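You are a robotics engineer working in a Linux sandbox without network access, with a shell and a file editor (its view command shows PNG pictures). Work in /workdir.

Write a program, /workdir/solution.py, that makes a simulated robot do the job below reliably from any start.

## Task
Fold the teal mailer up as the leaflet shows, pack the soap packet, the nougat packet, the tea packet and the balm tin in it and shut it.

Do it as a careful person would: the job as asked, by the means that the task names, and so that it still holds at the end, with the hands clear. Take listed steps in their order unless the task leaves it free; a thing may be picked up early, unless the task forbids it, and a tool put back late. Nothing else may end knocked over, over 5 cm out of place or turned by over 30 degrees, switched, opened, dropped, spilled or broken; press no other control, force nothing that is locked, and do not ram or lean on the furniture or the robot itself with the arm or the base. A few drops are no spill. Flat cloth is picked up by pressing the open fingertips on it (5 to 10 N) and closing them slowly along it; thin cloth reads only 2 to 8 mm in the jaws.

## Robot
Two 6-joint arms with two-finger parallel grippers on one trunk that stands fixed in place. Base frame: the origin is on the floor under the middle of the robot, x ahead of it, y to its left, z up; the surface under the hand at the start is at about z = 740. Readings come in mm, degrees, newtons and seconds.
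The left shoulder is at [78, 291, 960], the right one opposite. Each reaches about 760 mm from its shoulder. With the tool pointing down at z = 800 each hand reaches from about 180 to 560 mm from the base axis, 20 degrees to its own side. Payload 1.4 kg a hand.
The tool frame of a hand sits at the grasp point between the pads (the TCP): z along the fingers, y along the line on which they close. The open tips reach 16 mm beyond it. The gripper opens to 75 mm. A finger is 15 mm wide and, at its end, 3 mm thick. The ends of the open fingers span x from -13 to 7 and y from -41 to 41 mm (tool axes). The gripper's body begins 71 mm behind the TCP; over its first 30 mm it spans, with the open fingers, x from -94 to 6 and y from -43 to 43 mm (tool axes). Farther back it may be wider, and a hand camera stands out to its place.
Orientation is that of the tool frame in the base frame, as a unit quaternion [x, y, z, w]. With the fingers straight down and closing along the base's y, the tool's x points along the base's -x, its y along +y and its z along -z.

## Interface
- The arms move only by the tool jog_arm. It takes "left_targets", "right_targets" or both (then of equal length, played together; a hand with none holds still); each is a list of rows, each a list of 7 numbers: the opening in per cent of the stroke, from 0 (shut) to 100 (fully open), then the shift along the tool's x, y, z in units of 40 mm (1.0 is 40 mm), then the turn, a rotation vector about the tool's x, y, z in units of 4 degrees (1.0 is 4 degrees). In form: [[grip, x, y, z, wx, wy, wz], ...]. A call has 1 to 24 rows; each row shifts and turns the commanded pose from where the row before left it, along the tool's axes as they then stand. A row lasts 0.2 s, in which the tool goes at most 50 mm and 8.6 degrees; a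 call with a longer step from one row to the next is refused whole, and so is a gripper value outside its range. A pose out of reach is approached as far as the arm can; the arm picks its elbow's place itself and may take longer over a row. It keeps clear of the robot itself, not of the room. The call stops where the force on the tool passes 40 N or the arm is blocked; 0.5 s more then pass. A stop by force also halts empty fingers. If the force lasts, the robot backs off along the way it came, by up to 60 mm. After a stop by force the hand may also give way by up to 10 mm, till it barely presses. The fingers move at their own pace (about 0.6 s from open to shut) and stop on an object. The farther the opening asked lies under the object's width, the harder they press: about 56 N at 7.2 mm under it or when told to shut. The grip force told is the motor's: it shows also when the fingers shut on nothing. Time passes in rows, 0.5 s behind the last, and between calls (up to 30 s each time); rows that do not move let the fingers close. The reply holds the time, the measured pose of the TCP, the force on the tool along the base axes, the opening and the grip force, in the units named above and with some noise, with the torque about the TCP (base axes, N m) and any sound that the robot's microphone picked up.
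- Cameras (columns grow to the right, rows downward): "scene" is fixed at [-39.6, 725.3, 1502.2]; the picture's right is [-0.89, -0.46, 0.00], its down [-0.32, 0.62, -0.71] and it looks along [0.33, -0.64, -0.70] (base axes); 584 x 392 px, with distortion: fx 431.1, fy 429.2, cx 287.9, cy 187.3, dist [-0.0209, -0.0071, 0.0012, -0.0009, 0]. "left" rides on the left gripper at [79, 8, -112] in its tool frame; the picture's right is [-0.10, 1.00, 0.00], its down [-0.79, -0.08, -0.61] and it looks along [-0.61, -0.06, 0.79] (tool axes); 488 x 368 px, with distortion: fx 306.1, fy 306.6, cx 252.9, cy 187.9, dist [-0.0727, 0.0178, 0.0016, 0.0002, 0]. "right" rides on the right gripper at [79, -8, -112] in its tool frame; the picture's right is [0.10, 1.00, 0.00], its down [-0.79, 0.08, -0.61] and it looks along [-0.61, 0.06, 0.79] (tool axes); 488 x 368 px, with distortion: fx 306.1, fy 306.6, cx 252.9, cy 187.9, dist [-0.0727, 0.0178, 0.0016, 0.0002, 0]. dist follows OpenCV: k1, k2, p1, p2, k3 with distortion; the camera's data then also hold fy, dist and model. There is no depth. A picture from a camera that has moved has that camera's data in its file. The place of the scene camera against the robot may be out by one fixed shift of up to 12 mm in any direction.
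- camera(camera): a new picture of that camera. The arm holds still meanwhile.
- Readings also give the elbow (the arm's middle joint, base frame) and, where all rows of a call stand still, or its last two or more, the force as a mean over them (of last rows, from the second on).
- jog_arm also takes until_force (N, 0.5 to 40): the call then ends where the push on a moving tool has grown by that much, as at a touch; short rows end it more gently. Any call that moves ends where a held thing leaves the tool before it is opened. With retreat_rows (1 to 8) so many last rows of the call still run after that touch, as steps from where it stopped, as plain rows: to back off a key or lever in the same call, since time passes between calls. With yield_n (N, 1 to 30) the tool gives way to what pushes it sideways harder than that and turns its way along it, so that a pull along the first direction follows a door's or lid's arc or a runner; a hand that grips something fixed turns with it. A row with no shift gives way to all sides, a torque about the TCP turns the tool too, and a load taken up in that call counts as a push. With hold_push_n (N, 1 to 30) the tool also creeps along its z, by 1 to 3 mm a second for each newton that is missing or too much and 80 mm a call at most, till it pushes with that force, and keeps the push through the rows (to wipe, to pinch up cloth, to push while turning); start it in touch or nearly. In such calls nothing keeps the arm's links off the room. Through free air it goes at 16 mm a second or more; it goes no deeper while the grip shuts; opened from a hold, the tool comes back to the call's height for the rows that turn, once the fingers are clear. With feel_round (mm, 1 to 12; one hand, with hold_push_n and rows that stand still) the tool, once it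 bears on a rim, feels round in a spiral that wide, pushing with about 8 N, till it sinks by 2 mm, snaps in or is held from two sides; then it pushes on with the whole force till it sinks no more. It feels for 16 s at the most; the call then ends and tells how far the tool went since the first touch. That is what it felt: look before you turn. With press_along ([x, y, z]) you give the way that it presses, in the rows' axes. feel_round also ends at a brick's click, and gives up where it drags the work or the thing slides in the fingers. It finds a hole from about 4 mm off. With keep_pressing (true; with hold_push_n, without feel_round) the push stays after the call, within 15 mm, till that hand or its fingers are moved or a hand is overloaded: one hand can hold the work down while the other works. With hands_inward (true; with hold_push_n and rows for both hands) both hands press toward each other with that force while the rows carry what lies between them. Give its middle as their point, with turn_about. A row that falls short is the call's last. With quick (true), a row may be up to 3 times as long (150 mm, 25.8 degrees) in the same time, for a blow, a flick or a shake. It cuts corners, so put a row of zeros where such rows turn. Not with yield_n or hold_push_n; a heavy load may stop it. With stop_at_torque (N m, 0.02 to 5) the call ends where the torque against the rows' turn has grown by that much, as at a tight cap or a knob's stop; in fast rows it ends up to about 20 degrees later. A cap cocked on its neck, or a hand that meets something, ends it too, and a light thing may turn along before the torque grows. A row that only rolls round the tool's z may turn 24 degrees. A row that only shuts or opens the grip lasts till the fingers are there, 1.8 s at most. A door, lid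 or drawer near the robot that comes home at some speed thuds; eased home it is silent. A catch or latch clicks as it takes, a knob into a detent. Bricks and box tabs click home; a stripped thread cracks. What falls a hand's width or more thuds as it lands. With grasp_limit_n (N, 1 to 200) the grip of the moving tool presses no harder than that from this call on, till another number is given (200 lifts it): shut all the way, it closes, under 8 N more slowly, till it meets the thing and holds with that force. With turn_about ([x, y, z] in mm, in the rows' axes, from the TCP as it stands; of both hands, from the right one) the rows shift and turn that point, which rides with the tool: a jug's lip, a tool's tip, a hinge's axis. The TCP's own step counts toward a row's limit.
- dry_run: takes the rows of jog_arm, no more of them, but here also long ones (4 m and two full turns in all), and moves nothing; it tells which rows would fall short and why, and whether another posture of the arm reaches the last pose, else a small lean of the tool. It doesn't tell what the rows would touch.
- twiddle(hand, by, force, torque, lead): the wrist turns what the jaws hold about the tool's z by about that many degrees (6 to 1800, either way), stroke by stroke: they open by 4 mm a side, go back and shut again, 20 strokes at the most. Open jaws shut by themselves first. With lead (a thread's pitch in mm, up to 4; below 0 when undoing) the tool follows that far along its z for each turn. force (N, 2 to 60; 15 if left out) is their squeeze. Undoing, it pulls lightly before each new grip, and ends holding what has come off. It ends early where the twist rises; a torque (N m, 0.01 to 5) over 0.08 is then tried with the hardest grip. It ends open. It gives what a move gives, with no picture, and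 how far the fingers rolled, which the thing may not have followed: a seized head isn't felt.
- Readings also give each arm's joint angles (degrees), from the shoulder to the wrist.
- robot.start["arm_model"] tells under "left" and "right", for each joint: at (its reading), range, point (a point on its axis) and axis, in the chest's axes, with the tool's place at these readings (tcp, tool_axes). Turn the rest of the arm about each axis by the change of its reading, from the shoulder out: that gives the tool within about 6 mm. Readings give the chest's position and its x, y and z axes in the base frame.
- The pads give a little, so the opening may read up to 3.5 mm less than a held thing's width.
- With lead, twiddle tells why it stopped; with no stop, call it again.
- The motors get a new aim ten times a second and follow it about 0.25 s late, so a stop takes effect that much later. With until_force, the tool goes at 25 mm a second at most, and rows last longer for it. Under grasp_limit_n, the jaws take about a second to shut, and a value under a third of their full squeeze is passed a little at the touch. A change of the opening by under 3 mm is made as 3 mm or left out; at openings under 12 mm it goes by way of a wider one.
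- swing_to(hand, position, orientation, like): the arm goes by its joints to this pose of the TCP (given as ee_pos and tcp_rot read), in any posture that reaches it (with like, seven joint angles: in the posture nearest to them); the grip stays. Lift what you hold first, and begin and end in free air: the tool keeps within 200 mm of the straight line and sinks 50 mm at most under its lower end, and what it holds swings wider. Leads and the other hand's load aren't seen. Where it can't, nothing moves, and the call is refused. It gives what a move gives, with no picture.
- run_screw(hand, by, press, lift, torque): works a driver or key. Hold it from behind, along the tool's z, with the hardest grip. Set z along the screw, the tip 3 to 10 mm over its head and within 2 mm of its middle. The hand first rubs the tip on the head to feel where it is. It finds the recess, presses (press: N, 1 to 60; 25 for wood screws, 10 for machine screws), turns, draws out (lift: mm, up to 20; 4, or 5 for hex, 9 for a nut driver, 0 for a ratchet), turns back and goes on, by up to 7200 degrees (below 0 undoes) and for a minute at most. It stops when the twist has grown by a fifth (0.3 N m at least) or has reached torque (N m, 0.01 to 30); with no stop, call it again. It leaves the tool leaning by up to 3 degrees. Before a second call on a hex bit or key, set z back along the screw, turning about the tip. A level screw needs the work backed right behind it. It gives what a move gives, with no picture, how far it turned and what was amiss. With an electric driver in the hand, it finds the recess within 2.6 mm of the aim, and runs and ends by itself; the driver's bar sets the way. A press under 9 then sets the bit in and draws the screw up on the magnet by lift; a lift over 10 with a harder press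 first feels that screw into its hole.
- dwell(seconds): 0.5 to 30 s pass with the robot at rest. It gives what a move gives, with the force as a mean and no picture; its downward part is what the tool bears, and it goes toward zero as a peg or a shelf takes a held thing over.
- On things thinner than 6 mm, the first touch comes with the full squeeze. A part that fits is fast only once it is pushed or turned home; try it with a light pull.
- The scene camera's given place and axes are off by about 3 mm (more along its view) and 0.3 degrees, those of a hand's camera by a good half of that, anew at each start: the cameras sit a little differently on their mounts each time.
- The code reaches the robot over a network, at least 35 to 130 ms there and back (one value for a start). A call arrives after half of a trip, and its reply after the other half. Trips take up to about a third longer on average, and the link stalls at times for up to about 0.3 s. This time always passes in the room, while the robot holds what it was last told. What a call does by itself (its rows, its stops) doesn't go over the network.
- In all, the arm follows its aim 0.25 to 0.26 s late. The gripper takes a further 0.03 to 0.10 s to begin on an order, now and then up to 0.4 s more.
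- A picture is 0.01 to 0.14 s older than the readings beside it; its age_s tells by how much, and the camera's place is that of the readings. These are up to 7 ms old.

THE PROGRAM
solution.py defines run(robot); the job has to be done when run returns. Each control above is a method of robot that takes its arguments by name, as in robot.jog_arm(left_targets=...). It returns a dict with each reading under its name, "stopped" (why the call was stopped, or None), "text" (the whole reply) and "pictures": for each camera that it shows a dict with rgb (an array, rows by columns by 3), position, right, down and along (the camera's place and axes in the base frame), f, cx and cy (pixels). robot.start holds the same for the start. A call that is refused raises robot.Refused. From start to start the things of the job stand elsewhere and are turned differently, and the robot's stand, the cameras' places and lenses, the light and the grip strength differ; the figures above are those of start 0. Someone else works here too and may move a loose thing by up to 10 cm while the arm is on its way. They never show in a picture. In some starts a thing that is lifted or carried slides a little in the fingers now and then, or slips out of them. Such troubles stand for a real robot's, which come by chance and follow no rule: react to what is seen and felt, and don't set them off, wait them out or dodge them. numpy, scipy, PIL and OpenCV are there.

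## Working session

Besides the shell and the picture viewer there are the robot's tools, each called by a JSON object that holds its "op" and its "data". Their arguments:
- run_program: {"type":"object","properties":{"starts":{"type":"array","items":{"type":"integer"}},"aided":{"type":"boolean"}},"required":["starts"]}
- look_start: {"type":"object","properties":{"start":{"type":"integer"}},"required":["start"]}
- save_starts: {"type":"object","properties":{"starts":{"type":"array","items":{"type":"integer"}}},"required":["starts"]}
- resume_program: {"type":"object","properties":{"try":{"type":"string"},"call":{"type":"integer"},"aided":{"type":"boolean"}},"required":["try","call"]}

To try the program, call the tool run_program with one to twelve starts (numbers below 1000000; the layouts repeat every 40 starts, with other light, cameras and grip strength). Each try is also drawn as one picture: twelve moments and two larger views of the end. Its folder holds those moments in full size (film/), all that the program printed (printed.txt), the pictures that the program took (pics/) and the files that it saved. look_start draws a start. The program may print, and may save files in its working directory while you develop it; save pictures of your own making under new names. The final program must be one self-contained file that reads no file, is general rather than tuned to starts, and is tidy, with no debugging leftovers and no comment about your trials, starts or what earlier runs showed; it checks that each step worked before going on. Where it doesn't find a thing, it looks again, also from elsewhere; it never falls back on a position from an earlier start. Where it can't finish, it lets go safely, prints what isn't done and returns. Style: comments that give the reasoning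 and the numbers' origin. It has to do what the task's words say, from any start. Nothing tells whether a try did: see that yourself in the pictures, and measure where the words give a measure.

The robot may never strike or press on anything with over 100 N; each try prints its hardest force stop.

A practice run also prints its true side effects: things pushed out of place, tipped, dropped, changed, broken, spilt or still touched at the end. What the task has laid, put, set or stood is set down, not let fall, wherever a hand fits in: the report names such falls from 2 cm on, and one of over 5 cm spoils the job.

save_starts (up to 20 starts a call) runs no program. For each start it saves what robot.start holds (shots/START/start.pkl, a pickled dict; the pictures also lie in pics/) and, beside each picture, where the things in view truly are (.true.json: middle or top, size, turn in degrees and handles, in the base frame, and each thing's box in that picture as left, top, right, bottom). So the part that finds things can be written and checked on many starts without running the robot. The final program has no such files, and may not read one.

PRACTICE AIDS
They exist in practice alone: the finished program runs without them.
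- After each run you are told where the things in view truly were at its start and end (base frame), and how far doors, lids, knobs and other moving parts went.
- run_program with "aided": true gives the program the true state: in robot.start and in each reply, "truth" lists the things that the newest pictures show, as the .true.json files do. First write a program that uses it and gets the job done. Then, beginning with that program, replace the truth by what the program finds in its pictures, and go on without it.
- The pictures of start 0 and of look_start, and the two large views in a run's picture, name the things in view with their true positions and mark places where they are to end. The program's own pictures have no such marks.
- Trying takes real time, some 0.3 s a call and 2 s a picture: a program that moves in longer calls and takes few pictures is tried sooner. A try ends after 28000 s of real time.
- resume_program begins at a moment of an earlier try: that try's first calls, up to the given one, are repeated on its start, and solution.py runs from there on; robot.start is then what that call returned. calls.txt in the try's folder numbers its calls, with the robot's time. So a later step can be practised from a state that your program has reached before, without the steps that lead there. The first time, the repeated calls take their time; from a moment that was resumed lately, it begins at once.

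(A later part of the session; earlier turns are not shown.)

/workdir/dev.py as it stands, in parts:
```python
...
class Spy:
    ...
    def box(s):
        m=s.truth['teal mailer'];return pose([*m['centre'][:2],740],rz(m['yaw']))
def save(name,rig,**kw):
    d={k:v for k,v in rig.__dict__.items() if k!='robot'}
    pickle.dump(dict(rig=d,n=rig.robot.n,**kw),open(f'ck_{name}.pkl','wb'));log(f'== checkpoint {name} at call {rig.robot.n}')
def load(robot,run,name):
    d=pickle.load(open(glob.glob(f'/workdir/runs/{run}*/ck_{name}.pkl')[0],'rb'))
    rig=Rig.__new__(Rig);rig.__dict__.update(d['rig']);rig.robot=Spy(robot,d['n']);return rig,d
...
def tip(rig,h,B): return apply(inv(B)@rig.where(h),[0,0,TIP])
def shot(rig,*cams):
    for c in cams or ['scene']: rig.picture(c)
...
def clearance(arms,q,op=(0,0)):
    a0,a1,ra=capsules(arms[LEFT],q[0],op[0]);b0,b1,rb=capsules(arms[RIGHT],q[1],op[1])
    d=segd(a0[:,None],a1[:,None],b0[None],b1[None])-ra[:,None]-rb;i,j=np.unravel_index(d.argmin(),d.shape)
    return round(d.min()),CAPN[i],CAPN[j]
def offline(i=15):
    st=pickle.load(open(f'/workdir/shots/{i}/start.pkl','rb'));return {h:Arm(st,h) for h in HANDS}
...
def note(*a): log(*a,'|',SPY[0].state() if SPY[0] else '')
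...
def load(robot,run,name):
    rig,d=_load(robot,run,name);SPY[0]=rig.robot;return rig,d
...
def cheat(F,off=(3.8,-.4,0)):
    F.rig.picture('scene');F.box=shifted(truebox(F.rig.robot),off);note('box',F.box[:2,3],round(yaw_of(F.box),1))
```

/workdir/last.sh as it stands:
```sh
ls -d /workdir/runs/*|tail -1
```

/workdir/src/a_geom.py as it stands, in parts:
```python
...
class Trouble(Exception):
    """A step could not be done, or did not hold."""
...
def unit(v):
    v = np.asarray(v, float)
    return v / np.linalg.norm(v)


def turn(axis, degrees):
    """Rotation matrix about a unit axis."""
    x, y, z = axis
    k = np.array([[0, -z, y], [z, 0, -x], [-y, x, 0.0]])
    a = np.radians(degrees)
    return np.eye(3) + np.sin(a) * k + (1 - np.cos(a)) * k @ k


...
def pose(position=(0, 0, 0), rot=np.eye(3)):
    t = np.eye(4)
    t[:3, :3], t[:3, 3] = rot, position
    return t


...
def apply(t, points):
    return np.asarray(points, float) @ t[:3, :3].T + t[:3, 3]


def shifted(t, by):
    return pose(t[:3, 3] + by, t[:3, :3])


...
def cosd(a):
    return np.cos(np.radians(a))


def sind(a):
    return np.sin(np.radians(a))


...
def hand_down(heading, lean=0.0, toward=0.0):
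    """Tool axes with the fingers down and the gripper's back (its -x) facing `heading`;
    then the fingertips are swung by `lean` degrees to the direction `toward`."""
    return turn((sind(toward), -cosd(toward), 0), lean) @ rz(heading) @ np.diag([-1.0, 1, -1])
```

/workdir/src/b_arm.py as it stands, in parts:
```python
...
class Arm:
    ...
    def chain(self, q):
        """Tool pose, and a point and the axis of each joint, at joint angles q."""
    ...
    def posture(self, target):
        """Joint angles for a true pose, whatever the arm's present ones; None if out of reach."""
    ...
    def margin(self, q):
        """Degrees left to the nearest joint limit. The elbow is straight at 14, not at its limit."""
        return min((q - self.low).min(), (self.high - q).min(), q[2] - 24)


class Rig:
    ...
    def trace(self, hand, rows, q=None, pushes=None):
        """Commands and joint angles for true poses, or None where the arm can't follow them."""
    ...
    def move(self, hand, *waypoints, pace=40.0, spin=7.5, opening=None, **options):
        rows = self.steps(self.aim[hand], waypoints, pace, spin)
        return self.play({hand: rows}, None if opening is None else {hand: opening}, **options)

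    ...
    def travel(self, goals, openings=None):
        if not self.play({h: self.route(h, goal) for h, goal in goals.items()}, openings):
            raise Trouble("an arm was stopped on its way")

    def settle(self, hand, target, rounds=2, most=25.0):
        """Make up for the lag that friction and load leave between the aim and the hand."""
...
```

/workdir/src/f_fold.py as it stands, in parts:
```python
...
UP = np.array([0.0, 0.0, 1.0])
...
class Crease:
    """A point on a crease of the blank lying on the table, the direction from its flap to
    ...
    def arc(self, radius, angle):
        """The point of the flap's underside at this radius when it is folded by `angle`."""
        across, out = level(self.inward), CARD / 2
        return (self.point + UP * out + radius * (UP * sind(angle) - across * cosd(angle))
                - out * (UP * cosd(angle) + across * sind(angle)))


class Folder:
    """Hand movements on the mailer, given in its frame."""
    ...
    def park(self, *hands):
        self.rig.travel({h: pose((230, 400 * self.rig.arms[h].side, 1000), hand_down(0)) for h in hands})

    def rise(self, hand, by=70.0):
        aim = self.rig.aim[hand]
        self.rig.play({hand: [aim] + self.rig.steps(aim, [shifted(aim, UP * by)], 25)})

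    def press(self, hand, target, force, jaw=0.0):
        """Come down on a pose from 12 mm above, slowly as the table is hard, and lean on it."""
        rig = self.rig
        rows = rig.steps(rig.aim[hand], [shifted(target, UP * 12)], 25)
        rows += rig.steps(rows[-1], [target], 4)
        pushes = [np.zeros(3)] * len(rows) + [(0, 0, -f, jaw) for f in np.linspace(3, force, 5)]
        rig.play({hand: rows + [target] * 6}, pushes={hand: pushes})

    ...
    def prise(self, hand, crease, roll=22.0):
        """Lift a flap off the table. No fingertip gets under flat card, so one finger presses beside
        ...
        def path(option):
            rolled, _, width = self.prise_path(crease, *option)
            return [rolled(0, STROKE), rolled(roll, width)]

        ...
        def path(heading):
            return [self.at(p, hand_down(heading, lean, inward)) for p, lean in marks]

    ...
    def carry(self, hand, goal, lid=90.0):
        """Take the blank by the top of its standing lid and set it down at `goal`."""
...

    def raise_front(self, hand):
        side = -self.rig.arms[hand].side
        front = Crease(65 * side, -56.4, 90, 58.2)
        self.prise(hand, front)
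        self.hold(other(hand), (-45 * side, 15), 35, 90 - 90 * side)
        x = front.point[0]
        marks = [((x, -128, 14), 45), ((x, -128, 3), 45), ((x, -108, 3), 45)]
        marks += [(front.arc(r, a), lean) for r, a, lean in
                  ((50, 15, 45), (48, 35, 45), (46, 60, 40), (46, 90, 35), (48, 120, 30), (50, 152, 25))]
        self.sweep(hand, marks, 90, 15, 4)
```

View /workdir/v/a.png

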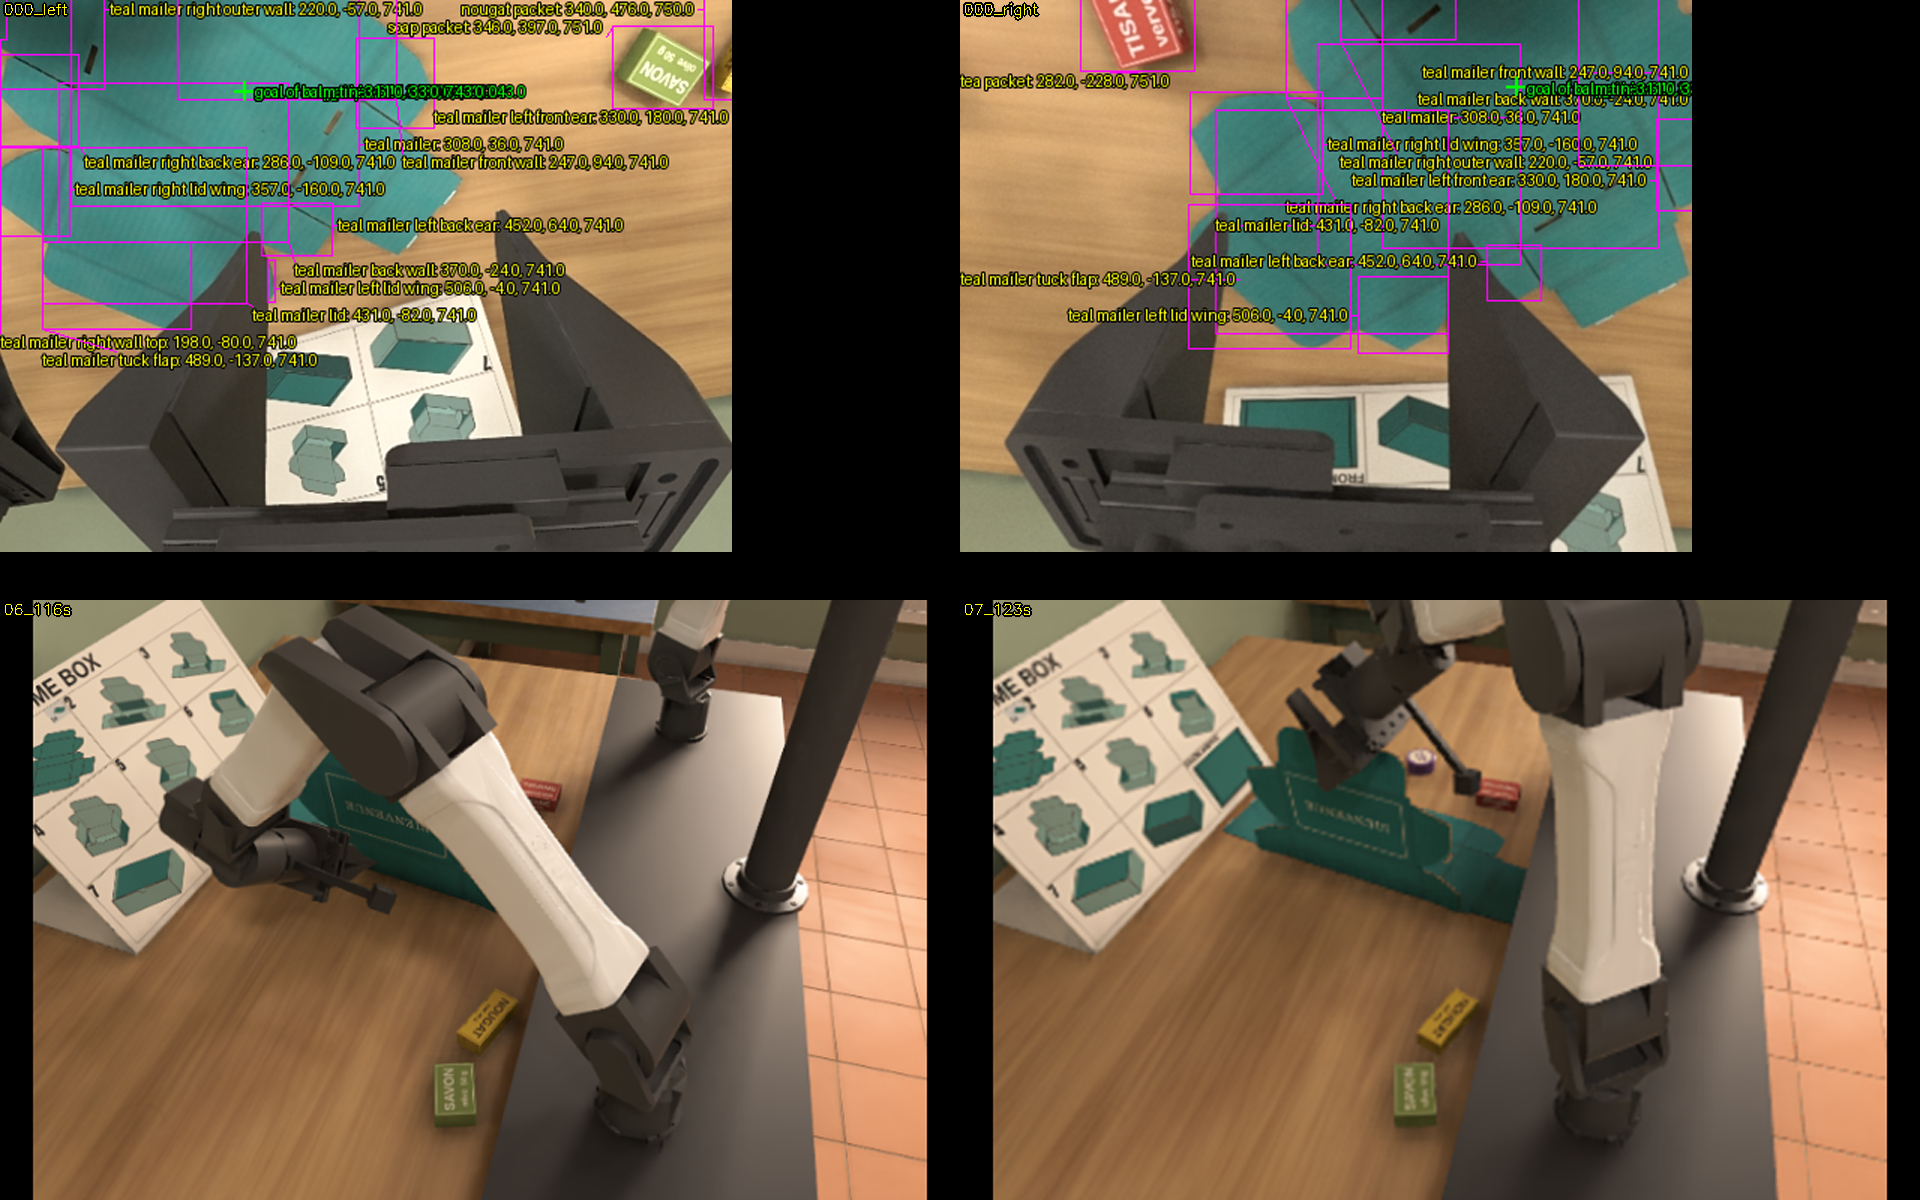

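```bash
cd /workdir; cat > src/e_model.py <<'EOF'
# ------------------------------------------------------- the jointed mailer

def mirrored(polygon):
    return [(-x, y) for x, y in polygon[::-1]]


def whole(half):
    return half + mirrored([p for p in half if p[0]])


def build_panels():
    """Each panel: its parent, a point of its crease, the direction from it to its parent,
    and its anticlockwise outline on the flat blank."""
    panels = {
        "floor": (None, (0, 0), 0, whole([(98.3, -56.4), (98.3, 56.4)])),
        "front": ("floor", (0, -56.4), 90, whole([(0, -104.5), (7, -107.5), (10.5, -114.6), (95, -114.6), (95, -56.4)])),
        "back": ("floor", (0, 56.4), -90, whole([(95, 56.4), (95, 114.6)])),
        "lid": ("back", (0, 114.6), -90, whole([(87.2, 114.6), (87.2, 224.3)])),
        "tuck": ("lid", (0, 224.3), -90,
                 whole([(81.9, 224.3), (81.9, 256), (78.6, 266.4), (72, 272.6), (62, 275.8)]))}
    ear = [(95, 60), (146.5, 60), (146.5, 97.6), (122, 110.5), (95, 112.5)]
    right = {
        "front ear": ("front", 95, [(x, -y) for x, y in ear[::-1]]),
        "back ear": ("back", 95, ear),
        "outer": ("floor", 98.3, [(98.3, -57.9), (156.3, -57.9), (156.3, 57.9), (98.3, 57.9)]),
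        "top": ("outer", 156.3, [(156.3, -57.9), (163, -54), (163, 54), (156.3, 57.9)]),
        "inner": ("top", 163, [(163, -54), (218.8, -50.9), (218.8, 50.9), (163, 54)]),
        "wing": ("lid", 87.2, [(87.2, 117), (99.5, 120.8), (112, 130), (125.5, 147.6), (135, 164.2),
                               (135, 200.4), (87.2, 216.6)])}
    for name, (parent, x, outline) in right.items():
        for side, sign in ((LEFT, -1), (RIGHT, 1)):
            panels[f"{side} {name}"] = (f"{side} {parent}" if parent in right else parent, (sign * x, 0),
                                        90 + 90 * sign, outline if sign > 0 else mirrored(outline))
    return {name: (parent, np.array([*at, CARD / 2]), inward, np.array(outline, float))
            for name, (parent, at, inward, outline) in panels.items()}


PANELS = build_panels()


def panel_poses(angles):
    """For each panel, the motion that takes it from the flat blank to its folded place."""
    poses = {}
    for name, (parent, at, inward, _) in PANELS.items():
        rot = turn((-sind(inward), cosd(inward), 0), angles.get(name, 0.0))
        poses[name] = poses.get(parent, np.eye(4)) @ pose(at - rot @ at, rot)
    return poses
EOF
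cat > chk.py <<'EOF'
from dev import *
LONG={'F':'front','B':'back','lid':'lid','T':'tuck','lfe':'left front ear','rfe':'right front ear','lbe':'left back ear','rbe':'right back ear','lo':'left outer','lt':'left top','li':'left inner','ro':'right outer','rt':'right top','ri':'right inner','lw':'left wing','rw':'right wing'}
SH={v:k for k,v in LONG.items()};SH['floor']='floor'
def A(**k): return {LONG[n]:v for n,v in k.items()}
def boxpts(x0,x1,y0,y1,z0,z1,d=6):
    g=[np.linspace(a,b,max(2,int(abs(b-a)/d)+1)) for a,b in((x0,x1),(y0,y1),(z0,z1))]
    P=np.stack(np.meshgrid(*g,indexing='ij'),-1);m=np.zeros(P.shape[:3],bool);m[[0,-1]]=1;m[:,[0,-1]]=1;m[:,:,[0,-1]]=1
    return P[m]
def cyl(a,b,r,d=7):
    a=np.array(a,float);b=np.array(b,float);u=unit(b-a);v=unit(np.cross(u,[.3,.5,.8]));w=np.cross(u,v)
    t=np.linspace(0,1,int(np.linalg.norm(b-a)/d)+2);an=np.linspace(0,6.283,int(6.283*r/d)+3)
    return (a+t[:,None,None]*(b-a)+r*(np.cos(an)[:,None]*v+np.sin(an)[:,None]*w)).reshape(-1,3)
_c={}
def cloud(gap):
    gap=round(gap)
    if gap in _c: return _c[gap]
    out={}
    for s,n in((1,'+'),(-1,'-')):
        t=[];f=[]
        for h in np.arange(0,87,3.):
            x0=-8-min(h,78)*(86/78);th=3+min(h,78)*25/78
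            p=boxpts(x0,7,gap/2,gap/2+th,16-h,16-h,3);p=p[(np.isclose(p[:,0],x0))|(np.isclose(p[:,0],7))|np.isclose(p[:,1],gap/2)|np.isclose(p[:,1],gap/2+th)]
            (t if h<12 else f).append(np.unique(p,axis=0)*[1,s,1])
        out['tip'+n]=np.vstack(t);out['fin'+n]=np.vstack(f)
    out['rail']=boxpts(-94,6,-45,45,-101,-71);out['motor']=cyl((-44,0,-101),(-44,0,-190),34)
    out['cam']=np.vstack([cyl((-10,0,-130),(75,0,-122),7),boxpts(72,100,-22,22,-135,-105)])
    _c[gap]=out;return out
def polydist(P,poly):
    a=poly;b=np.roll(poly,-1,0);e=b-a;d=P[:,None,:2]-a
    t=np.clip((d*e).sum(-1)/(e*e).sum(-1),0,1);dist=np.linalg.norm(d-t[...,None]*e,axis=-1).min(1)
    cr=((a[:,1]>P[:,None,1])!=(b[:,1]>P[:,None,1]))&(d[...,0]<d[...,1]*e[:,0]/(e[:,1]+1e-12));dist[cr.sum(1)%2==1]=0
    return np.hypot(dist,np.maximum(np.abs(P[:,2]-1.5)-1.5,0))
ARMS=offline(8)
def handpts(hand,T,gap,B,q=None):
    """T in box frame"""
    out={k:apply(T,v) for k,v in cloud(gap).items()}
    if q is not None:
        _,P,_=ARMS[hand].chain(q);P=apply(inv(B),P)
        out['wrist']=np.vstack([cyl(P[3],P[4],36,10),cyl(P[4],P[5],34,10)]);out['fore']=cyl(P[2],P[3],36,14)
    return out
def near(pts,angles,lim=12,skip=()):
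    ps=panel_poses(angles);res={}
    for n,(par,at,inw,poly) in PANELS.items():
        if SH[n] in skip: continue
        Ti=inv(ps[n]);lo=poly.min(0)-lim;hi=poly.max(0)+lim
        for k,p in pts.items():
            l=apply(Ti,p);l=l[(np.abs(l[:,2]-1.5)<lim+1.5)&(l[:,:2]>lo).all(1)&(l[:,:2]<hi).all(1)]
            if len(l):
                d=polydist(l,poly).min()
                if d<lim: res[SH[n]+':'+k]=int(d)
    for k,p in pts.items():
        if not k.startswith(('tip','fin')) and p[:,2].min()<lim: res['table:'+k]=int(p[:,2].min())
    return res
class FakeRig(Rig):
    def __init__(s): s.arms=ARMS
FR=FakeRig()
def tp(p,R,jaw=0): return pose(np.asarray(p,float)-R@(0,jaw,TIP),R)
def check(hand,T,gap,angles,B,otherq=None,lim=12,skip=('floor',),q0=None):
    q=ARMS[hand].posture(B@T) if q0 is None else q0
    ok=q is not None and FR.trace(hand,[B@T],q)
    if ok: q=ok[1][0]
    r=near(handpts(hand,T,gap,B,q),angles,lim,skip)
    s=('m%d'%ARMS[hand].margin(q) if ok else 'UNREACH' if q is None else 'PLATE/LIM')
    if otherq is not None and q is not None:
        qs=(q,otherq) if hand==LEFT else (otherq,q);s+=' arm%s'%(clearance(ARMS,qs,(gap,0) if hand==LEFT else (0,gap)),)
    return q,s+' '+' '.join(f'{k}={v}' for k,v in r.items())
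def draw(scenes,out='v/a.png',sc=1.0):
    rows=[]
    for hands,angles in scenes:
        ims=[]
        for ax in([[1,0,0],[0,-1,0]],[[1,0,0],[0,0,-1]],[[0,1,0],[0,0,-1]]):
            W,H=int(520*sc),int(320*sc);im=np.full((H,W,3),255,np.uint8);ax=np.array(ax,float);o=np.array([W/2,H/2 if ax[1,1] else H-15])
            f=lambda p:(p@ax.T*sc+o).astype(np.int32)
            for pts,c in zip(hands,[(200,60,60),(60,60,200)]):
                for p in pts.values():
                    u=f(p);u=u[(u>=0).all(1)&(u<[W,H]).all(1)];im[u[:,1],u[:,0]]=c
            ps=panel_poses(angles)
            for n,(_,_,_,poly) in PANELS.items(): cv2.polylines(im,[f(apply(ps[n],np.c_[poly,0*poly[:,0]+1.5]))],True,(0,120,0),1)
            cv2.rectangle(im,(0,0),(W-1,H-1),(180,180,180));ims.append(im)
        rows.append(np.hstack(ims))
    cv2.imwrite(out,np.vstack(rows))
EOF
cat > t1.py <<'EOF'
from chk import *
for X in (430,450):
  B=pose([X,0,740],rz(-90));print('X',X)
  for pt,pitch,hd in [((72,8),45,180),((72,8),45,190),((80,8),45,180),((72,8),35,180)]:
    T=tp((*pt,3),hand_down(hd,pitch,hd));qh,s=check(RIGHT,T,0,A(B=84,F=150),B);print('hold',pt,pitch,hd,s)
  T=tp((72,8,3),hand_down(180,45,180));qh,s=check(RIGHT,T,0,A(B=84,F=150),B)
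  front=Crease(-65,-56.4,90,58.2)
  for name,f in [('roll0',lambda l:hand_down(0,l,90)),('roll180',lambda l:hand_down(180,l,90)),('pitch90',lambda l:hand_down(90,l,90)),('pitch70',lambda l:hand_down(70,l,70))]:
    print(name)
    for p,l,a in [((-65,-128,3),45,8),((-65,-128,3),35,8),((-65,-108,3),45,8),(front.arc(46,60),40,60),(front.arc(46,90),35,90),(front.arc(48,120),30,120),(front.arc(50,152),25,152)]:
        print('  ',np.array(p),l,check(LEFT,tp(p,f(l)),0,A(B=84,F=a),B,qh,skip=('floor',))[1])
EOF
python t1.py
```

```text
X 430
hold (72, 8) 45 180 m45 F:tip+=10 F:fin+=0 rfe:fin+=0 ro:fin+=11 ro:fin-=11 rw:rail=10
hold (72, 8) 45 190 m39 F:tip+=9 F:fin+=3 lid:rail=8 rfe:fin+=5 rbe:rail=7 ro:fin+=10 ro:fin-=11 rw:rail=1 rw:wrist=1
hold (80, 8) 45 180 m45 F:tip+=10 F:fin+=0 rfe:fin+=0 ro:tip+=7 ro:fin+=6 ro:tip-=7 ro:fin-=6 rw:rail=10
hold (72, 8) 35 180 m55 F:tip+=11 F:fin+=0 rfe:fin+=0 rw:rail=10
roll0
   [ -65 -128    3] 45 m40 arm(147, 'back', 'rail') 
   [ -65 -128    3] 35 m44 arm(130, 'back', 'back') F:tip+=11
   [ -65 -108    3] 45 m42 arm(129, 'back', 'back') F:tip+=0 F:fin+=2 F:tip-=0 F:fin-=2
   [-65.  -80.7  40.6] 40 m47 arm(93, 'back', 'back') F:tip+=0 F:fin+=0 F:tip-=0 F:fin-=2
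   [-65.  -57.9  47.5] 35 m53 arm(69, 'back', 'back') F:tip+=0 F:fin+=2 F:tip-=0 F:fin-=6
   [-65.  -33.7  43.8] 30 m60 arm(48, 'back', 'back') F:tip+=0 F:fin+=7 F:tip-=0 F:fin-=10
   [-65.  -13.   26.3] 25 m68 arm(35, 'back', 'g+') F:tip+=0 F:fin+=11 F:tip-=0 F:fin-=11
roll180
   [ -65 -128    3] 45 UNREACH 
   [ -65 -128    3] 35 UNREACH F:tip-=11
   [ -65 -108    3] 45 UNREACH F:tip+=0 F:fin+=2 F:tip-=0 F:fin-=2 lfe:fin+=9 lfe:fin-=8
   [-65.  -80.7  40.6] 40 UNREACH F:tip+=0 F:fin+=2 F:tip-=0 F:fin-=0 lfe:fin+=7 lfe:fin-=7
   [-65.  -57.9  47.5] 35 UNREACH F:tip+=0 F:fin+=6 F:tip-=0 F:fin-=2 lfe:fin+=10 lfe:fin-=8
   [-65.  -33.7  43.8] 30 UNREACH F:tip+=0 F:fin+=10 F:tip-=0 F:fin-=7 lfe:fin-=11
   [-65.  -13.   26.3] 25 UNREACH F:tip+=0 F:fin+=11 F:tip-=0 F:fin-=11
pitch90
   [ -65 -128    3] 45 m32 arm(141, 'back', 'back') F:tip+=8 F:tip-=8
   [ -65 -128    3] 35 PLATE/LIM arm(125, 'back', 'back') F:tip+=6 F:tip-=6
   [ -65 -108    3] 45 m34 arm(127, 'back', 'back') F:tip+=0 F:fin+=2 F:tip-=0 F:fin-=2
   [-65.  -80.7  40.6] 40 m42 arm(109, 'back', 'back') F:tip+=0 F:fin+=0 F:tip-=0 F:fin-=0
   [-65.  -57.9  47.5] 35 m50 arm(96, 'rail', 'back') F:tip+=0 F:fin+=2 F:tip-=0 F:fin-=2
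   [-65.  -33.7  43.8] 30 m60 arm(82, 'rail', 'back') F:tip+=0 F:fin+=6 F:tip-=0 F:fin-=6
   [-65.  -13.   26.3] 25 m68 arm(71, 'rail', 'g+') F:tip+=0 F:fin+=11 F:tip-=0 F:fin-=11
pitch70
   [ -65 -128    3] 45 m23 arm(152, 'g-', 'back') F:tip+=7 F:tip-=8
   [ -65 -128    3] 35 PLATE/LIM arm(131, 'back', 'back') F:tip+=5 F:tip-=7
   [ -65 -108    3] 45 m25 arm(138, 'back', 'back') F:tip+=0 F:fin+=0 F:tip-=0 F:fin-=2
   [-65.  -80.7  40.6] 40 m35 arm(117, 'back', 'back') F:tip+=0 F:fin+=0 F:tip-=0 F:fin-=0
   [-65.  -57.9  47.5] 35 m45 arm(102, 'back', 'back') F:tip+=0 F:fin+=0 F:tip-=0 F:fin-=2
   [-65.  -33.7  43.8] 30 m55 arm(90, 'back', 'back') F:tip+=0 F:fin+=5 F:tip-=0 F:fin-=6
   [-65.  -13.   26.3] 25 m65 arm(78, 'back', 'g+') F:tip+=0 F:fin+=10 F:tip-=0 F:fin-=11
X 450
hold (72, 8) 45 180 m45 F:tip+=10 F:fin+=0 rfe:fin+=0 ro:fin+=11 ro:fin-=11 rw:rail=10
hold (72, 8) 45 190 m38 F:tip+=9 F:fin+=3 lid:rail=8 rfe:fin+=5 rbe:rail=7 ro:fin+=10 ro:fin-=11 rw:rail=1 rw:wrist=2
hold (80, 8) 45 180 m45 F:tip+=10 F:fin+=0 rfe:fin+=0 ro:tip+=7 ro:fin+=6 ro:tip-=7 ro:fin-=6 rw:rail=10
hold (72, 8) 35 180 m54 F:tip+=11 F:fin+=0 rfe:fin+=0 rw:rail=10
roll0
   [ -65 -128    3] 45 m42 arm(147, 'back', 'rail') 
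   [ -65 -128    3] 35 m46 arm(130, 'back', 'back') F:tip+=11
   [ -65 -108    3] 45 m43 arm(129, 'back', 'back') F:tip+=0 F:fin+=2 F:tip-=0 F:fin-=2
   [-65.  -80.7  40.6] 40 m49 arm(93, 'back', 'back') F:tip+=0 F:fin+=0 F:tip-=0 F:fin-=2
   [-65.  -57.9  47.5] 35 m56 arm(69, 'back', 'back') F:tip+=0 F:fin+=2 F:tip-=0 F:fin-=6
   [-65.  -33.7  43.8] 30 m64 arm(48, 'back', 'back') F:tip+=0 F:fin+=7 F:tip-=0 F:fin-=10
   [-65.  -13.   26.3] 25 m68 arm(35, 'back', 'g+') F:tip+=0 F:fin+=11 F:tip-=0 F:fin-=11
roll180
   [ -65 -128    3] 45 UNREACH 
   [ -65 -128    3] 35 UNREACH F:tip-=11
   [ -65 -108    3] 45 UNREACH F:tip+=0 F:fin+=2 F:tip-=0 F:fin-=2 lfe:fin+=9 lfe:fin-=8
   [-65.  -80.7  40.6] 40 UNREACH F:tip+=0 F:fin+=2 F:tip-=0 F:fin-=0 lfe:fin+=7 lfe:fin-=7
   [-65.  -57.9  47.5] 35 UNREACH F:tip+=0 F:fin+=6 F:tip-=0 F:fin-=2 lfe:fin+=10 lfe:fin-=8
   [-65.  -33.7  43.8] 30 UNREACH F:tip+=0 F:fin+=10 F:tip-=0 F:fin-=7 lfe:fin-=11
   [-65.  -13.   26.3] 25 UNREACH F:tip+=0 F:fin+=11 F:tip-=0 F:fin-=11
pitch90
   [ -65 -128    3] 45 m34 arm(141, 'back', 'back') F:tip+=8 F:tip-=8
   [ -65 -128    3] 35 PLATE/LIM arm(125, 'back', 'back') F:tip+=6 F:tip-=6
   [ -65 -108    3] 45 m36 arm(127, 'back', 'back') F:tip+=0 F:fin+=2 F:tip-=0 F:fin-=2
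   [-65.  -80.7  40.6] 40 m45 arm(109, 'back', 'back') F:tip+=0 F:fin+=0 F:tip-=0 F:fin-=0
   [-65.  -57.9  47.5] 35 m54 arm(96, 'rail', 'back') F:tip+=0 F:fin+=2 F:tip-=0 F:fin-=2
   [-65.  -33.7  43.8] 30 m64 arm(82, 'rail', 'back') F:tip+=0 F:fin+=6 F:tip-=0 F:fin-=6
   [-65.  -13.   26.3] 25 m69 arm(71, 'rail', 'g+') F:tip+=0 F:fin+=11 F:tip-=0 F:fin-=11
pitch70
   [ -65 -128    3] 45 m25 arm(152, 'back', 'back') F:tip+=7 F:tip-=8
   [ -65 -128    3] 35 PLATE/LIM arm(131, 'back', 'back') F:tip+=5 F:tip-=7
   [ -65 -108    3] 45 m28 arm(138, 'back', 'back') F:tip+=0 F:fin+=0 F:tip-=0 F:fin-=2
   [-65.  -80.7  40.6] 40 m39 arm(117, 'back', 'back') F:tip+=0 F:fin+=0 F:tip-=0 F:fin-=0
   [-65.  -57.9  47.5] 35 m49 arm(102, 'back', 'back') F:tip+=0 F:fin+=0 F:tip-=0 F:fin-=2
   [-65.  -33.7  43.8] 30 m60 arm(90, 'back', 'back') F:tip+=0 F:fin+=5 F:tip-=0 F:fin-=6
   [-65.  -13.   26.3] 25 m70 arm(78, 'back', 'g+') F:tip+=0 F:fin+=10 F:tip-=0 F:fin-=11
```

```bash
cd /workdir; cat >> chk.py <<'EOF'
class Dummy:
    def __getattr__(s,n): return lambda **k:None
class Mock(Rig):
    """follows true poses exactly and records them"""
    def __init__(s):
        s.arms=ARMS;s.robot=Dummy();s.opening={h:75 for h in HANDS};s.rec=[]
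        s.aim={h:pose((230,400*ARMS[h].side,1000),hand_down(0)) for h in HANDS};s.q={h:ARMS[h].posture(s.aim[h]) for h in HANDS};s.qc=dict(s.q)
    def joints(s,h): return s.q[h]
    def where(s,h): return s.aim[h]
    def force(s,h): return np.zeros(3)
    def gap(s,h): return 65
    def play(s,paths,openings=None,pushes=None,**o):
        n=max(len(p) for p in paths.values());pl={}
        for h,p in paths.items():
            p=list(p)+[p[-1]]*(n-len(p));t=s.trace(h,p,pushes=(pushes or {}).get(h))
            if t is None:
                k=next(i for i in range(1,n+1) if s.trace(h,p[:i],pushes=(pushes or {}).get(h)) is None)
                raise Trouble(f'{h} cant reach row {k}/{n} {apply(p[k-1],(0,0,16))} {ARMS[h].posture(p[k-1])}')
            g=list(np.atleast_1d((openings or {}).get(h,s.opening[h])));pl[h]=p,s.trace(h,p)[1],g+[g[-1]]*(n-len(g)),t[1]
        for i in range(n):
            for h,(p,q,g,qc) in pl.items(): s.aim[h],s.q[h],s.opening[h],s.qc[h]=p[i],q[i],g[i],qc[i]
            s.rec.append((list(pl),dict(s.aim),dict(s.q),dict(s.opening),dict(s.qc)))
        return True
def report(F,label,angles,push=(),skip=(),lim=10,trace=False):
    """push: hinges that give way (in order); angles is updated"""
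    rig=F.rig;worst={};mm=99;ac=(999,);B=F.box;last=None;ang=dict(angles);snap=[]
    kids=lambda n:[n]+[k for c,v in PANELS.items() if v[0]==n for k in kids(c)]
    for i,(hs,aim,q,op,qc) in enumerate(rig.rec):
        pts={h:handpts(h,inv(B)@aim[h],op[h],B,q[h]) for h in HANDS if h in hs or push}
        for n in push:
            for _ in range(60):
                if not near({k:v for k,v in pts[hs[0]].items() if k[:3] in('tip','fin')},ang,.8,[v for k,v in SH.items() if k not in kids(LONG[n])]): break
                ang[LONG[n]]=ang.get(LONG[n],0)+1
        sk=['floor',*skip]
        for h in pts:
            for k,v in near(pts[h],ang,lim,sk).items():
                if h==hs[0] and k.split(':')[1][:3] in('tip','fin') and any(LONG.get(k.split(':')[0]) in kids(LONG[n]) for n in push): continue
                k=h[0].upper()+'.'+k.rstrip('+-')
                if v<worst.get(k,(99,))[0]: worst[k]=(v,i)
        mm=min(mm,*[ARMS[h].margin(qc[h]) for h in hs]);ac=min(ac,clearance(ARMS,(qc[LEFT],qc[RIGHT]),(op[LEFT],op[RIGHT]))+(i,))
        snap.append(([pts[h] for h in pts],dict(ang)))
    print(f'{label}: n={len(rig.rec)} m={mm:.0f} arm={ac}',*[f'{n}->{ang.get(LONG[n])}' for n in push],*[f'{k}={v[0]}@{v[1]}' for k,v in worst.items()])
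    rig.rec=[];return snap
def mock(X=450,yaw=-90,Y=0):
    F=Folder(Mock());F.box=pose([X,Y,740],rz(yaw));return F
import dev;dev.note=lambda *a:None
EOF
python - <<'EOF'
import re
s=open('/workdir/src/f_fold.py').read()
i=s.index('    def raise_front')
s=s[:i]
open('/workdir/src/f_fold.py','w').write(s)
EOF
cat > src/g_walls.py <<'EOF'
def rolled_hand(roll, pitch=0.0, toward=180.0):
    """Jaws along the box's x and the gripper's back to the lid; the fingertips are pitched toward
    the lid, which keeps the body off it, and then swung by `roll` toward the middle of the box."""
    return rz(toward - 180) @ ry(roll) @ hand_down(90, pitch, 90)


class Builder(Folder):
    """The steps done with the front wall toward the robot. Each hand works on its own side;
    figures are given for the right one and mirrored for the left."""

    def own(self, hand, point, rot, jaw=0.0):
        if hand == RIGHT:
            return self.at(point, rot, jaw)
        return self.at(np.multiply(point, (-1, 1, 1)), rot * np.outer((-1, 1, 1), (1, -1, 1)), -jaw)

    def stand_by(self, hand, rot, opening):
        """Turn the hand where it can't touch the standing lid."""
        self.rig.travel({hand: self.own(hand, (200, -70, 130), rot)}, {hand: opening})

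    def pin(self, hand, point=(72, 20), pitch=45.0):
        rot = hand_down(168, pitch, 168)
        self.stand_by(hand, rot, 0)
        self.rig.move(hand, self.own(hand, (point[0] + 20, point[1] - 25, 80), rot))
        self.press(hand, self.own(hand, (*point, CARD + 5), rot), 15)
        note('pin', self.tip(hand), self.rig.force(hand))

    def unpin(self, hand):
        rig = self.rig
        self.rise(hand, 20)
        rot = hand_down(168, 45, 168)
        rig.move(hand, shifted(rig.aim[hand], self.box[:3, :3] @ (0, -25, 60)), self.own(hand, (200, -70, 130), rot))

    def hold_bend(self, hand, target, seconds):
        self.rig.settle(hand, target)
        note('bent', self.tip(hand), self.rig.force(hand))
        self.rig.robot.dwell(seconds=seconds)

    def front_wall(self, hand, bend=148.0):
        rig, x = self.rig, 55
        front = Crease(x, -56.4, 90, 58.2)
        marks = [((x, -130, 60), 45), ((x, -130, 14), 45), ((x, -128, 3), 45), ((x, -108, 3), 45)]
        marks += [(front.arc(r, a), lean) for r, a, lean in
                  ((50, 15, 45), (48, 35, 45), (46, 60, 40), (46, 90, 35), (48, 120, 30), (50, bend, 25))]
        poses = [self.own(hand, p, hand_down(180, lean, 90)) for p, lean in marks]
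        rig.travel({hand: poses[0]}, {hand: 0})
        rig.move(hand, poses[1], pace=20)
        rig.move(hand, *poses[2:4], pace=5)
        note('under', self.tip(hand))
        rig.move(hand, *poses[4:], pace=12)
        self.hold_bend(hand, poses[-1], 15)
        rig.move(hand, *poses[-2:-5:-1], poses[0], pace=15)
        note('off')

    def ear(self, hand, end, bend=140.0):
        """Swing the ear of the back (end = 1) or front wall (-1) into the box."""
        rig = self.rig

        def mark(radius, angle, toward, behind=9.0):
            x = radius * cosd(angle) + behind * sind(angle)
            y = behind * cosd(angle) - radius * sind(angle)
            return self.own(hand, (95 + x, end * (55 + y), 28), rolled_hand(52, 0, toward))

        if end > 0:
            poses = [mark(75, 0, 175, 22), mark(36, 0, 175, 22), mark(36, 30, 170), mark(36, 60, 160),
                     mark(36, 90, 148), mark(36, 115, 135), mark(36, bend, 128)]
        else:
            poses = [mark(75, 0, 160, 40), mark(36, 0, 160, 25), mark(36, 30, 160), mark(36, 60, 155),
                     mark(36, 90, 155), mark(36, 115, 155), mark(36, bend, 155)]
        rig.travel({hand: shifted(poses[0], UP * 50)}, {hand: 0})
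        rig.move(hand, *poses[:2], pace=20)
        rig.move(hand, *poses[2:], pace=10)
        self.hold_bend(hand, poses[-1], 10)
        rig.move(hand, *poses[-2:-4:-1], shifted(poses[-3], self.box[:3, :3] @ (-60 * rig.arms[hand].side, 0, 50)), pace=15)
        note('off')
EOF
sed -i 's/F=Folder(Mock())/F=Builder(Mock())/' chk.py
cat > t1.py <<'EOF'
from chk import *
F=mock();a=A(B=84,F=8)
F.stand_by(LEFT,hand_down(180),75);F.prise(LEFT,Crease(-55,-56.4,90,58.2));report(F,'prise',a,skip=['F'])
F.pin(RIGHT);report(F,'pin',a)
F.front_wall(LEFT);report(F,'front',a,['F'])
a=A(B=84,F=85);F.stand_by(LEFT,rolled_hand(52,0,160),0);report(F,'sb',a)
F.ear(LEFT,1);s=report(F,'lbe',a,['lbe']);a.update(A(lbe=85))
F.ear(LEFT,-1);s2=report(F,'lfe',a,['lfe'])
draw([s[-22],s[-9],s2[-9]])
EOF
python t1.py
```

```text
prise: n=61 m=9 arm=(340, 'wrist', 'g+', 18)
pin: n=30 m=10 arm=(47, 'g+', 'g+', 20) R.lid:rail=3@23 R.rw:rail=5@22
front: n=45 m=22 arm=(45, 'g-', 'back', 34) F->150 R.lid:rail=3@0 R.rw:rail=5@0 R.rfe:fin=6@33 R.F:fin=5@34
sb: n=21 m=37 arm=(127, 'g+', 'back', 1)
lbe: n=39 m=34 arm=(133, 'cam', 'back', 28) lbe->131 R.lid:rail=3@0 R.rw:rail=5@0 L.lfe:rail=0@28
lfe: n=32 m=38 arm=(144, 'f-', 'g+', 21) lfe->137 R.lid:rail=3@0 R.rw:rail=5@0 L.lbe:fin=8@20
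```

View /workdir/v/a.png

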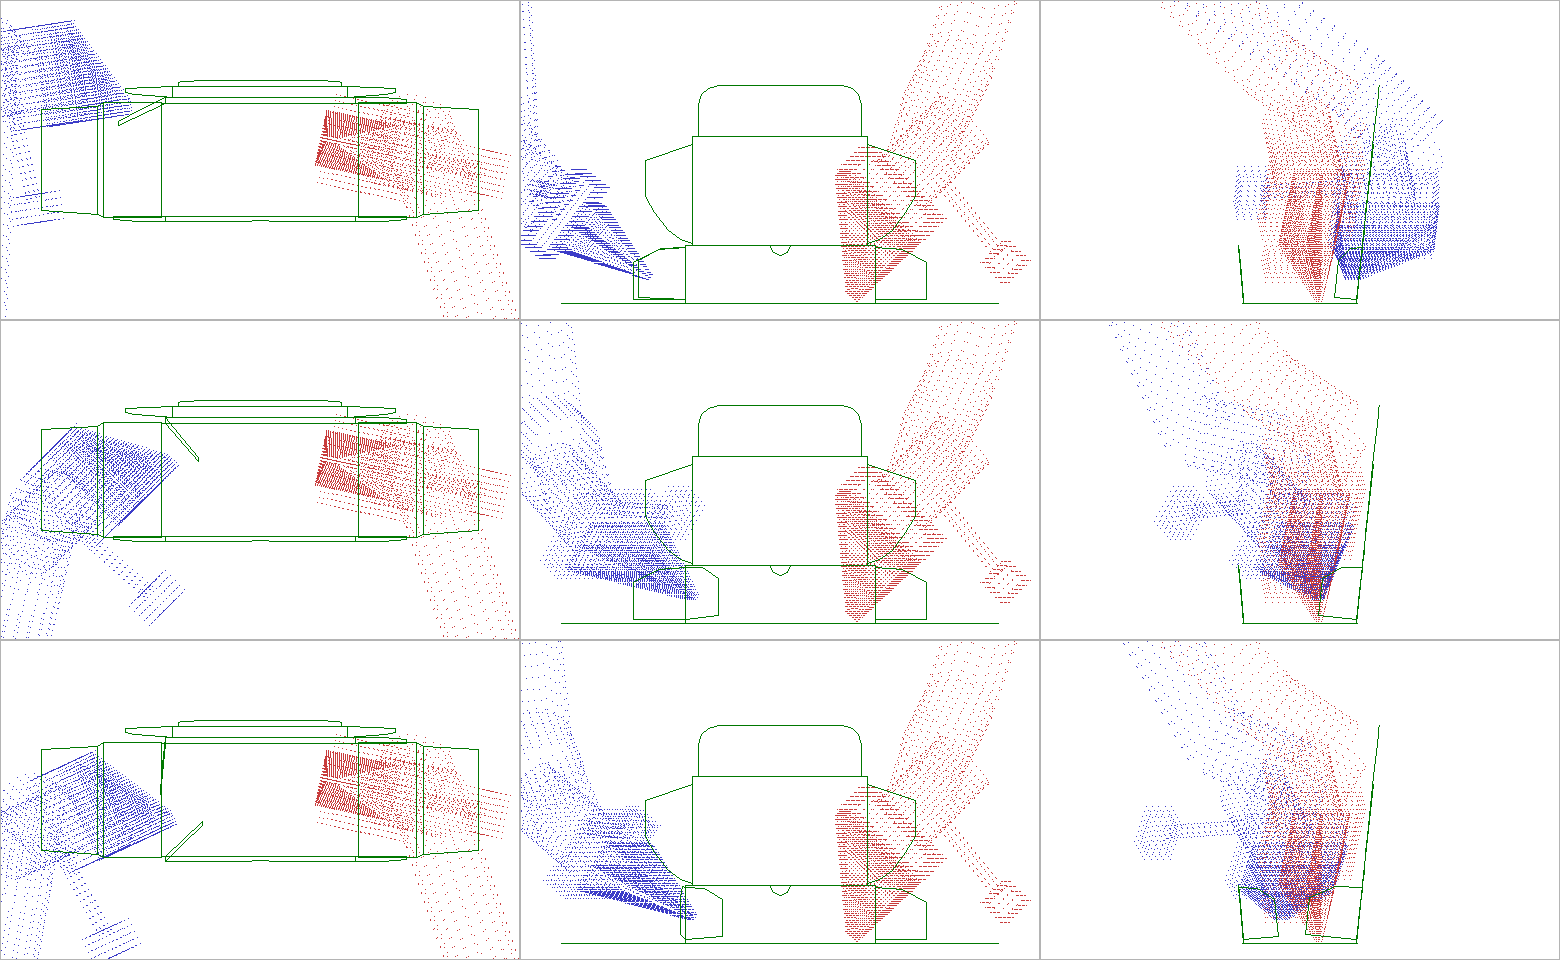

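```bash
cd /workdir; python - <<'EOF'
s=open('src/g_walls.py').read()
s=s.replace("mark(36, 90, 148), mark(36, 115, 135), mark(36, bend, 128)]","mark(36, 90, 152), mark(36, 115, 145), mark(36, bend, 142, 4)]")
s=s.replace("(95 + x, end * (55 + y), 28)","(95 + x, end * (55 + y), 32)")
s=s.replace("""        rot = hand_down(168, pitch, 168)
        self.stand_by""","""        rot = rx(6) @ hand_down(172, pitch, 172)
        self.stand_by""")
open('src/g_walls.py','w').write(s)
EOF
sed -i '/^draw/d' t1.py; python t1.py
cat > solution.py <<'EOF'
import sys; sys.path.insert(0,'/workdir')
from dev import *
@guarded
def run(robot):
    rig,d=load(robot,'026','back');spy=rig.robot;F=Builder(rig);F.box=d['B']
    F.carry(LEFT,pose([460,0,740],rz(-90)),85);F.park(LEFT);cheat(F);save('turned',rig,B=F.box)
    F.stand_by(LEFT,hand_down(180),75);F.prise(LEFT,Crease(-55,-56.4,90,58.2));F.pin(RIGHT);F.front_wall(LEFT)
    F.stand_by(LEFT,rolled_hand(52,0,160),0);cheat(F);save('front',rig,B=F.box)
    F.ear(LEFT,1);F.ear(LEFT,-1);F.stand_by(LEFT,hand_down(150,20,150),0);cheat(F);shot(rig,LEFT);save('ears',rig,B=F.box)
EOF
```

```text
prise: n=61 m=9 arm=(340, 'wrist', 'g+', 18)
pin: n=31 m=10 arm=(48, 'g+', 'g+', 21)
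front: n=45 m=22 arm=(47, 'g-', 'back', 34) F->150 R.rfe:rail=9@29 R.rfe:fin=4@33 R.F:fin=5@34
sb: n=21 m=37 arm=(119, 'g+', 'back', 0)
lbe: n=41 m=33 arm=(152, 'f-', 'g-', 30) lbe->137
lfe: n=32 m=38 arm=(146, 'f-', 'g+', 21) lfe->137 L.lbe:fin=9@19
```

{"op": "resume_program", "data": {"try": "026_start8", "call": 62, "aided": true}}

```text
start 8: the program ran to its end; ended at 116 s after 0 calls; force stops 0; side effects: none; picture: runs/028_start8/film.png
truly, at the start (base frame, mm): teal mailer middle [376.0, -87.0, 741.0], turned -10.0 degrees; soap packet middle [225.0, 265.0, 751.0], turned -72.0 degrees; teal mailer inside top [376.0, -83.0, 743.0], turned -10.0 degrees; nougat packet middle [215.0, 170.0, 750.0], turned 69.0 degrees; tea packet middle [242.0, -246.0, 751.0], turned 179.0 degrees; balm tin middle [375.0, -298.0, 751.0], turned 119.0 degrees; teal mailer left lid wing middle [299.0, 100.0, 741.0], turned to 0.0 degrees (shut 90.0, open 0.0); teal mailer lid middle [405.0, 80.0, 741.0], turned to -0.0 degrees (shut 90.0, open 0.0); teal mailer left back ear middle [273.0, 17.0, 741.0], turned to 0.0 degrees (shut 90.0, open 0.0); teal mailer tuck flap middle [419.0, 159.0, 741.0], turned to -0.0 degrees (shut 90.0, open 0.0); teal mailer back wall middle [391.0, -2.0, 741.0], turned to -0.0 degrees (shut 90.0, open 0.0); teal mailer left outer wall middle [250.0, -64.0, 741.0], turned to -0.0 degrees (shut 90.0, open 0.0); teal mailer left front ear middle [243.0, -148.0, 741.0], turned to -0.0 degrees (shut 90.0, open 0.0); teal mailer left wall top middle [218.0, -59.0, 741.0], turned to 0.0 degrees (shut 90.0, open 0.0); teal mailer front wall middle [361.0, -171.0, 741.0], turned to 0.0 degrees (shut 90.0, open 0.0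); teal mailer left inner wall middle [187.0, -53.0, 741.0], turned to 0.0 degrees (shut 90.0, open 0.0)
truly, at the end (base frame, mm): teal mailer middle [376.0, -86.0, 741.0], turned -10.0 degrees; soap packet middle [225.0, 265.0, 751.0], turned -72.0 degrees; teal mailer inside top [377.0, -82.0, 743.0], turned -10.0 degrees; nougat packet middle [215.0, 170.0, 750.0], turned 69.0 degrees; tea packet middle [242.0, -246.0, 751.0], turned 179.0 degrees; balm tin middle [375.0, -298.0, 751.0], turned 119.0 degrees; teal mailer lid middle [388.0, -19.0, 854.0], turned to -0.2 degrees (shut 90.0, open 0.0); teal mailer back wall middle [386.0, -28.0, 771.0], turned to 84.0 degrees (shut 90.0, open 0.0); teal mailer tuck flap middle [388.0, -15.0, 934.0], turned to 10.9 degrees (shut 90.0, open 0.0); teal mailer right lid wing middle [494.0, -38.0, 855.0], turned to 0.0 degrees (shut 90.0, open 0.0); teal mailer left back ear middle [269.0, -4.0, 769.0], turned to -7.5 degrees (shut 90.0, open 0.0); teal mailer right back ear middle [505.0, -45.0, 769.0], turned to -7.5 degrees (shut 90.0, open 0.0); teal mailer left outer wall middle [250.0, -64.0, 742.0], turned to 0.0 degrees (shut 90.0, open 0.0); teal mailer right outer wall middle [502.0, -108.0, 742.0], turned to 0.0 degrees (shut 90.0, open 0.0); teal mailer left wall top middle [219.0, -58.0, 742.0], turned to -0.0 degrees (shut 90.0, open 0.0); teal mailer right wall top middle [533.0, -114.0, 742.0], turned to -0.0 degrees (shut 90.0, open 0.0)
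truly, parts that move: teal mailer left lid wing turns from 90 (shut) to 0 (open) degrees: 0 at the start, 0 to 0 on the way, 0 at the end; teal mailer lid turns from 90 (shut) to 0 (open) degrees: -0 at the start, -0.2 to -0 on the way, -0.2 at the end; teal mailer left back ear turns from 90 (shut) to 0 (open) degrees: 0 at the start, -7.5 to 0 on the way, -7.5 at the end; teal mailer tuck flap turns from 90 (shut) to 0 (open) degrees: -0 at the start, -0 to 10.9 on the way, 10.9 at the end; teal mailer back wall turns from 90 (shut) to 0 (open) degrees: -0 at the start, -0 to 84 on the way, 84 at the end; teal mailer left outer wall turns from 90 (shut) to 0 (open) degrees: -0 at the start, -0 to -0 on the way, 0 at the end; teal mailer left front ear turns from 90 (shut) to 0 (open) degrees: -0 at the start, -0 to -0 on the way, -0 at the end; teal mailer left wall top turns from 90 (shut) to 0 (open) degrees: 0 at the start, 0 to 0 on the way, -0 at the end
```

```bash
cd /workdir; cat $(sh last.sh)/log.txt
```

```text
rk(LEFT);cheat(F);save('turned',rig,B=F.box)
    ~~~~~~~^^^^^^^^^^^^^^^^^^^^^^^^^^^^^^^^^^^
  File "/workdir/src/f_fold.py", line 158, in carry
    poses = path(self.choose(hand, [(h, p) for h in (0, 180) for p in (15, 30, 45)], path))
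                 ~~~~~~~~~~~^^^^^^^^^^^^^^^^^^^^^^^^^^^^^^^^^^^^^^^^^^^^^^^^^^^^^^^^^^^^^^
  File "/workdir/src/f_fold.py", line 46, in choose
    raise Trouble(f"the {hand} arm can't reach the mailer there")
dev.Trouble: the left arm can't reach the mailer there

wall 0
```

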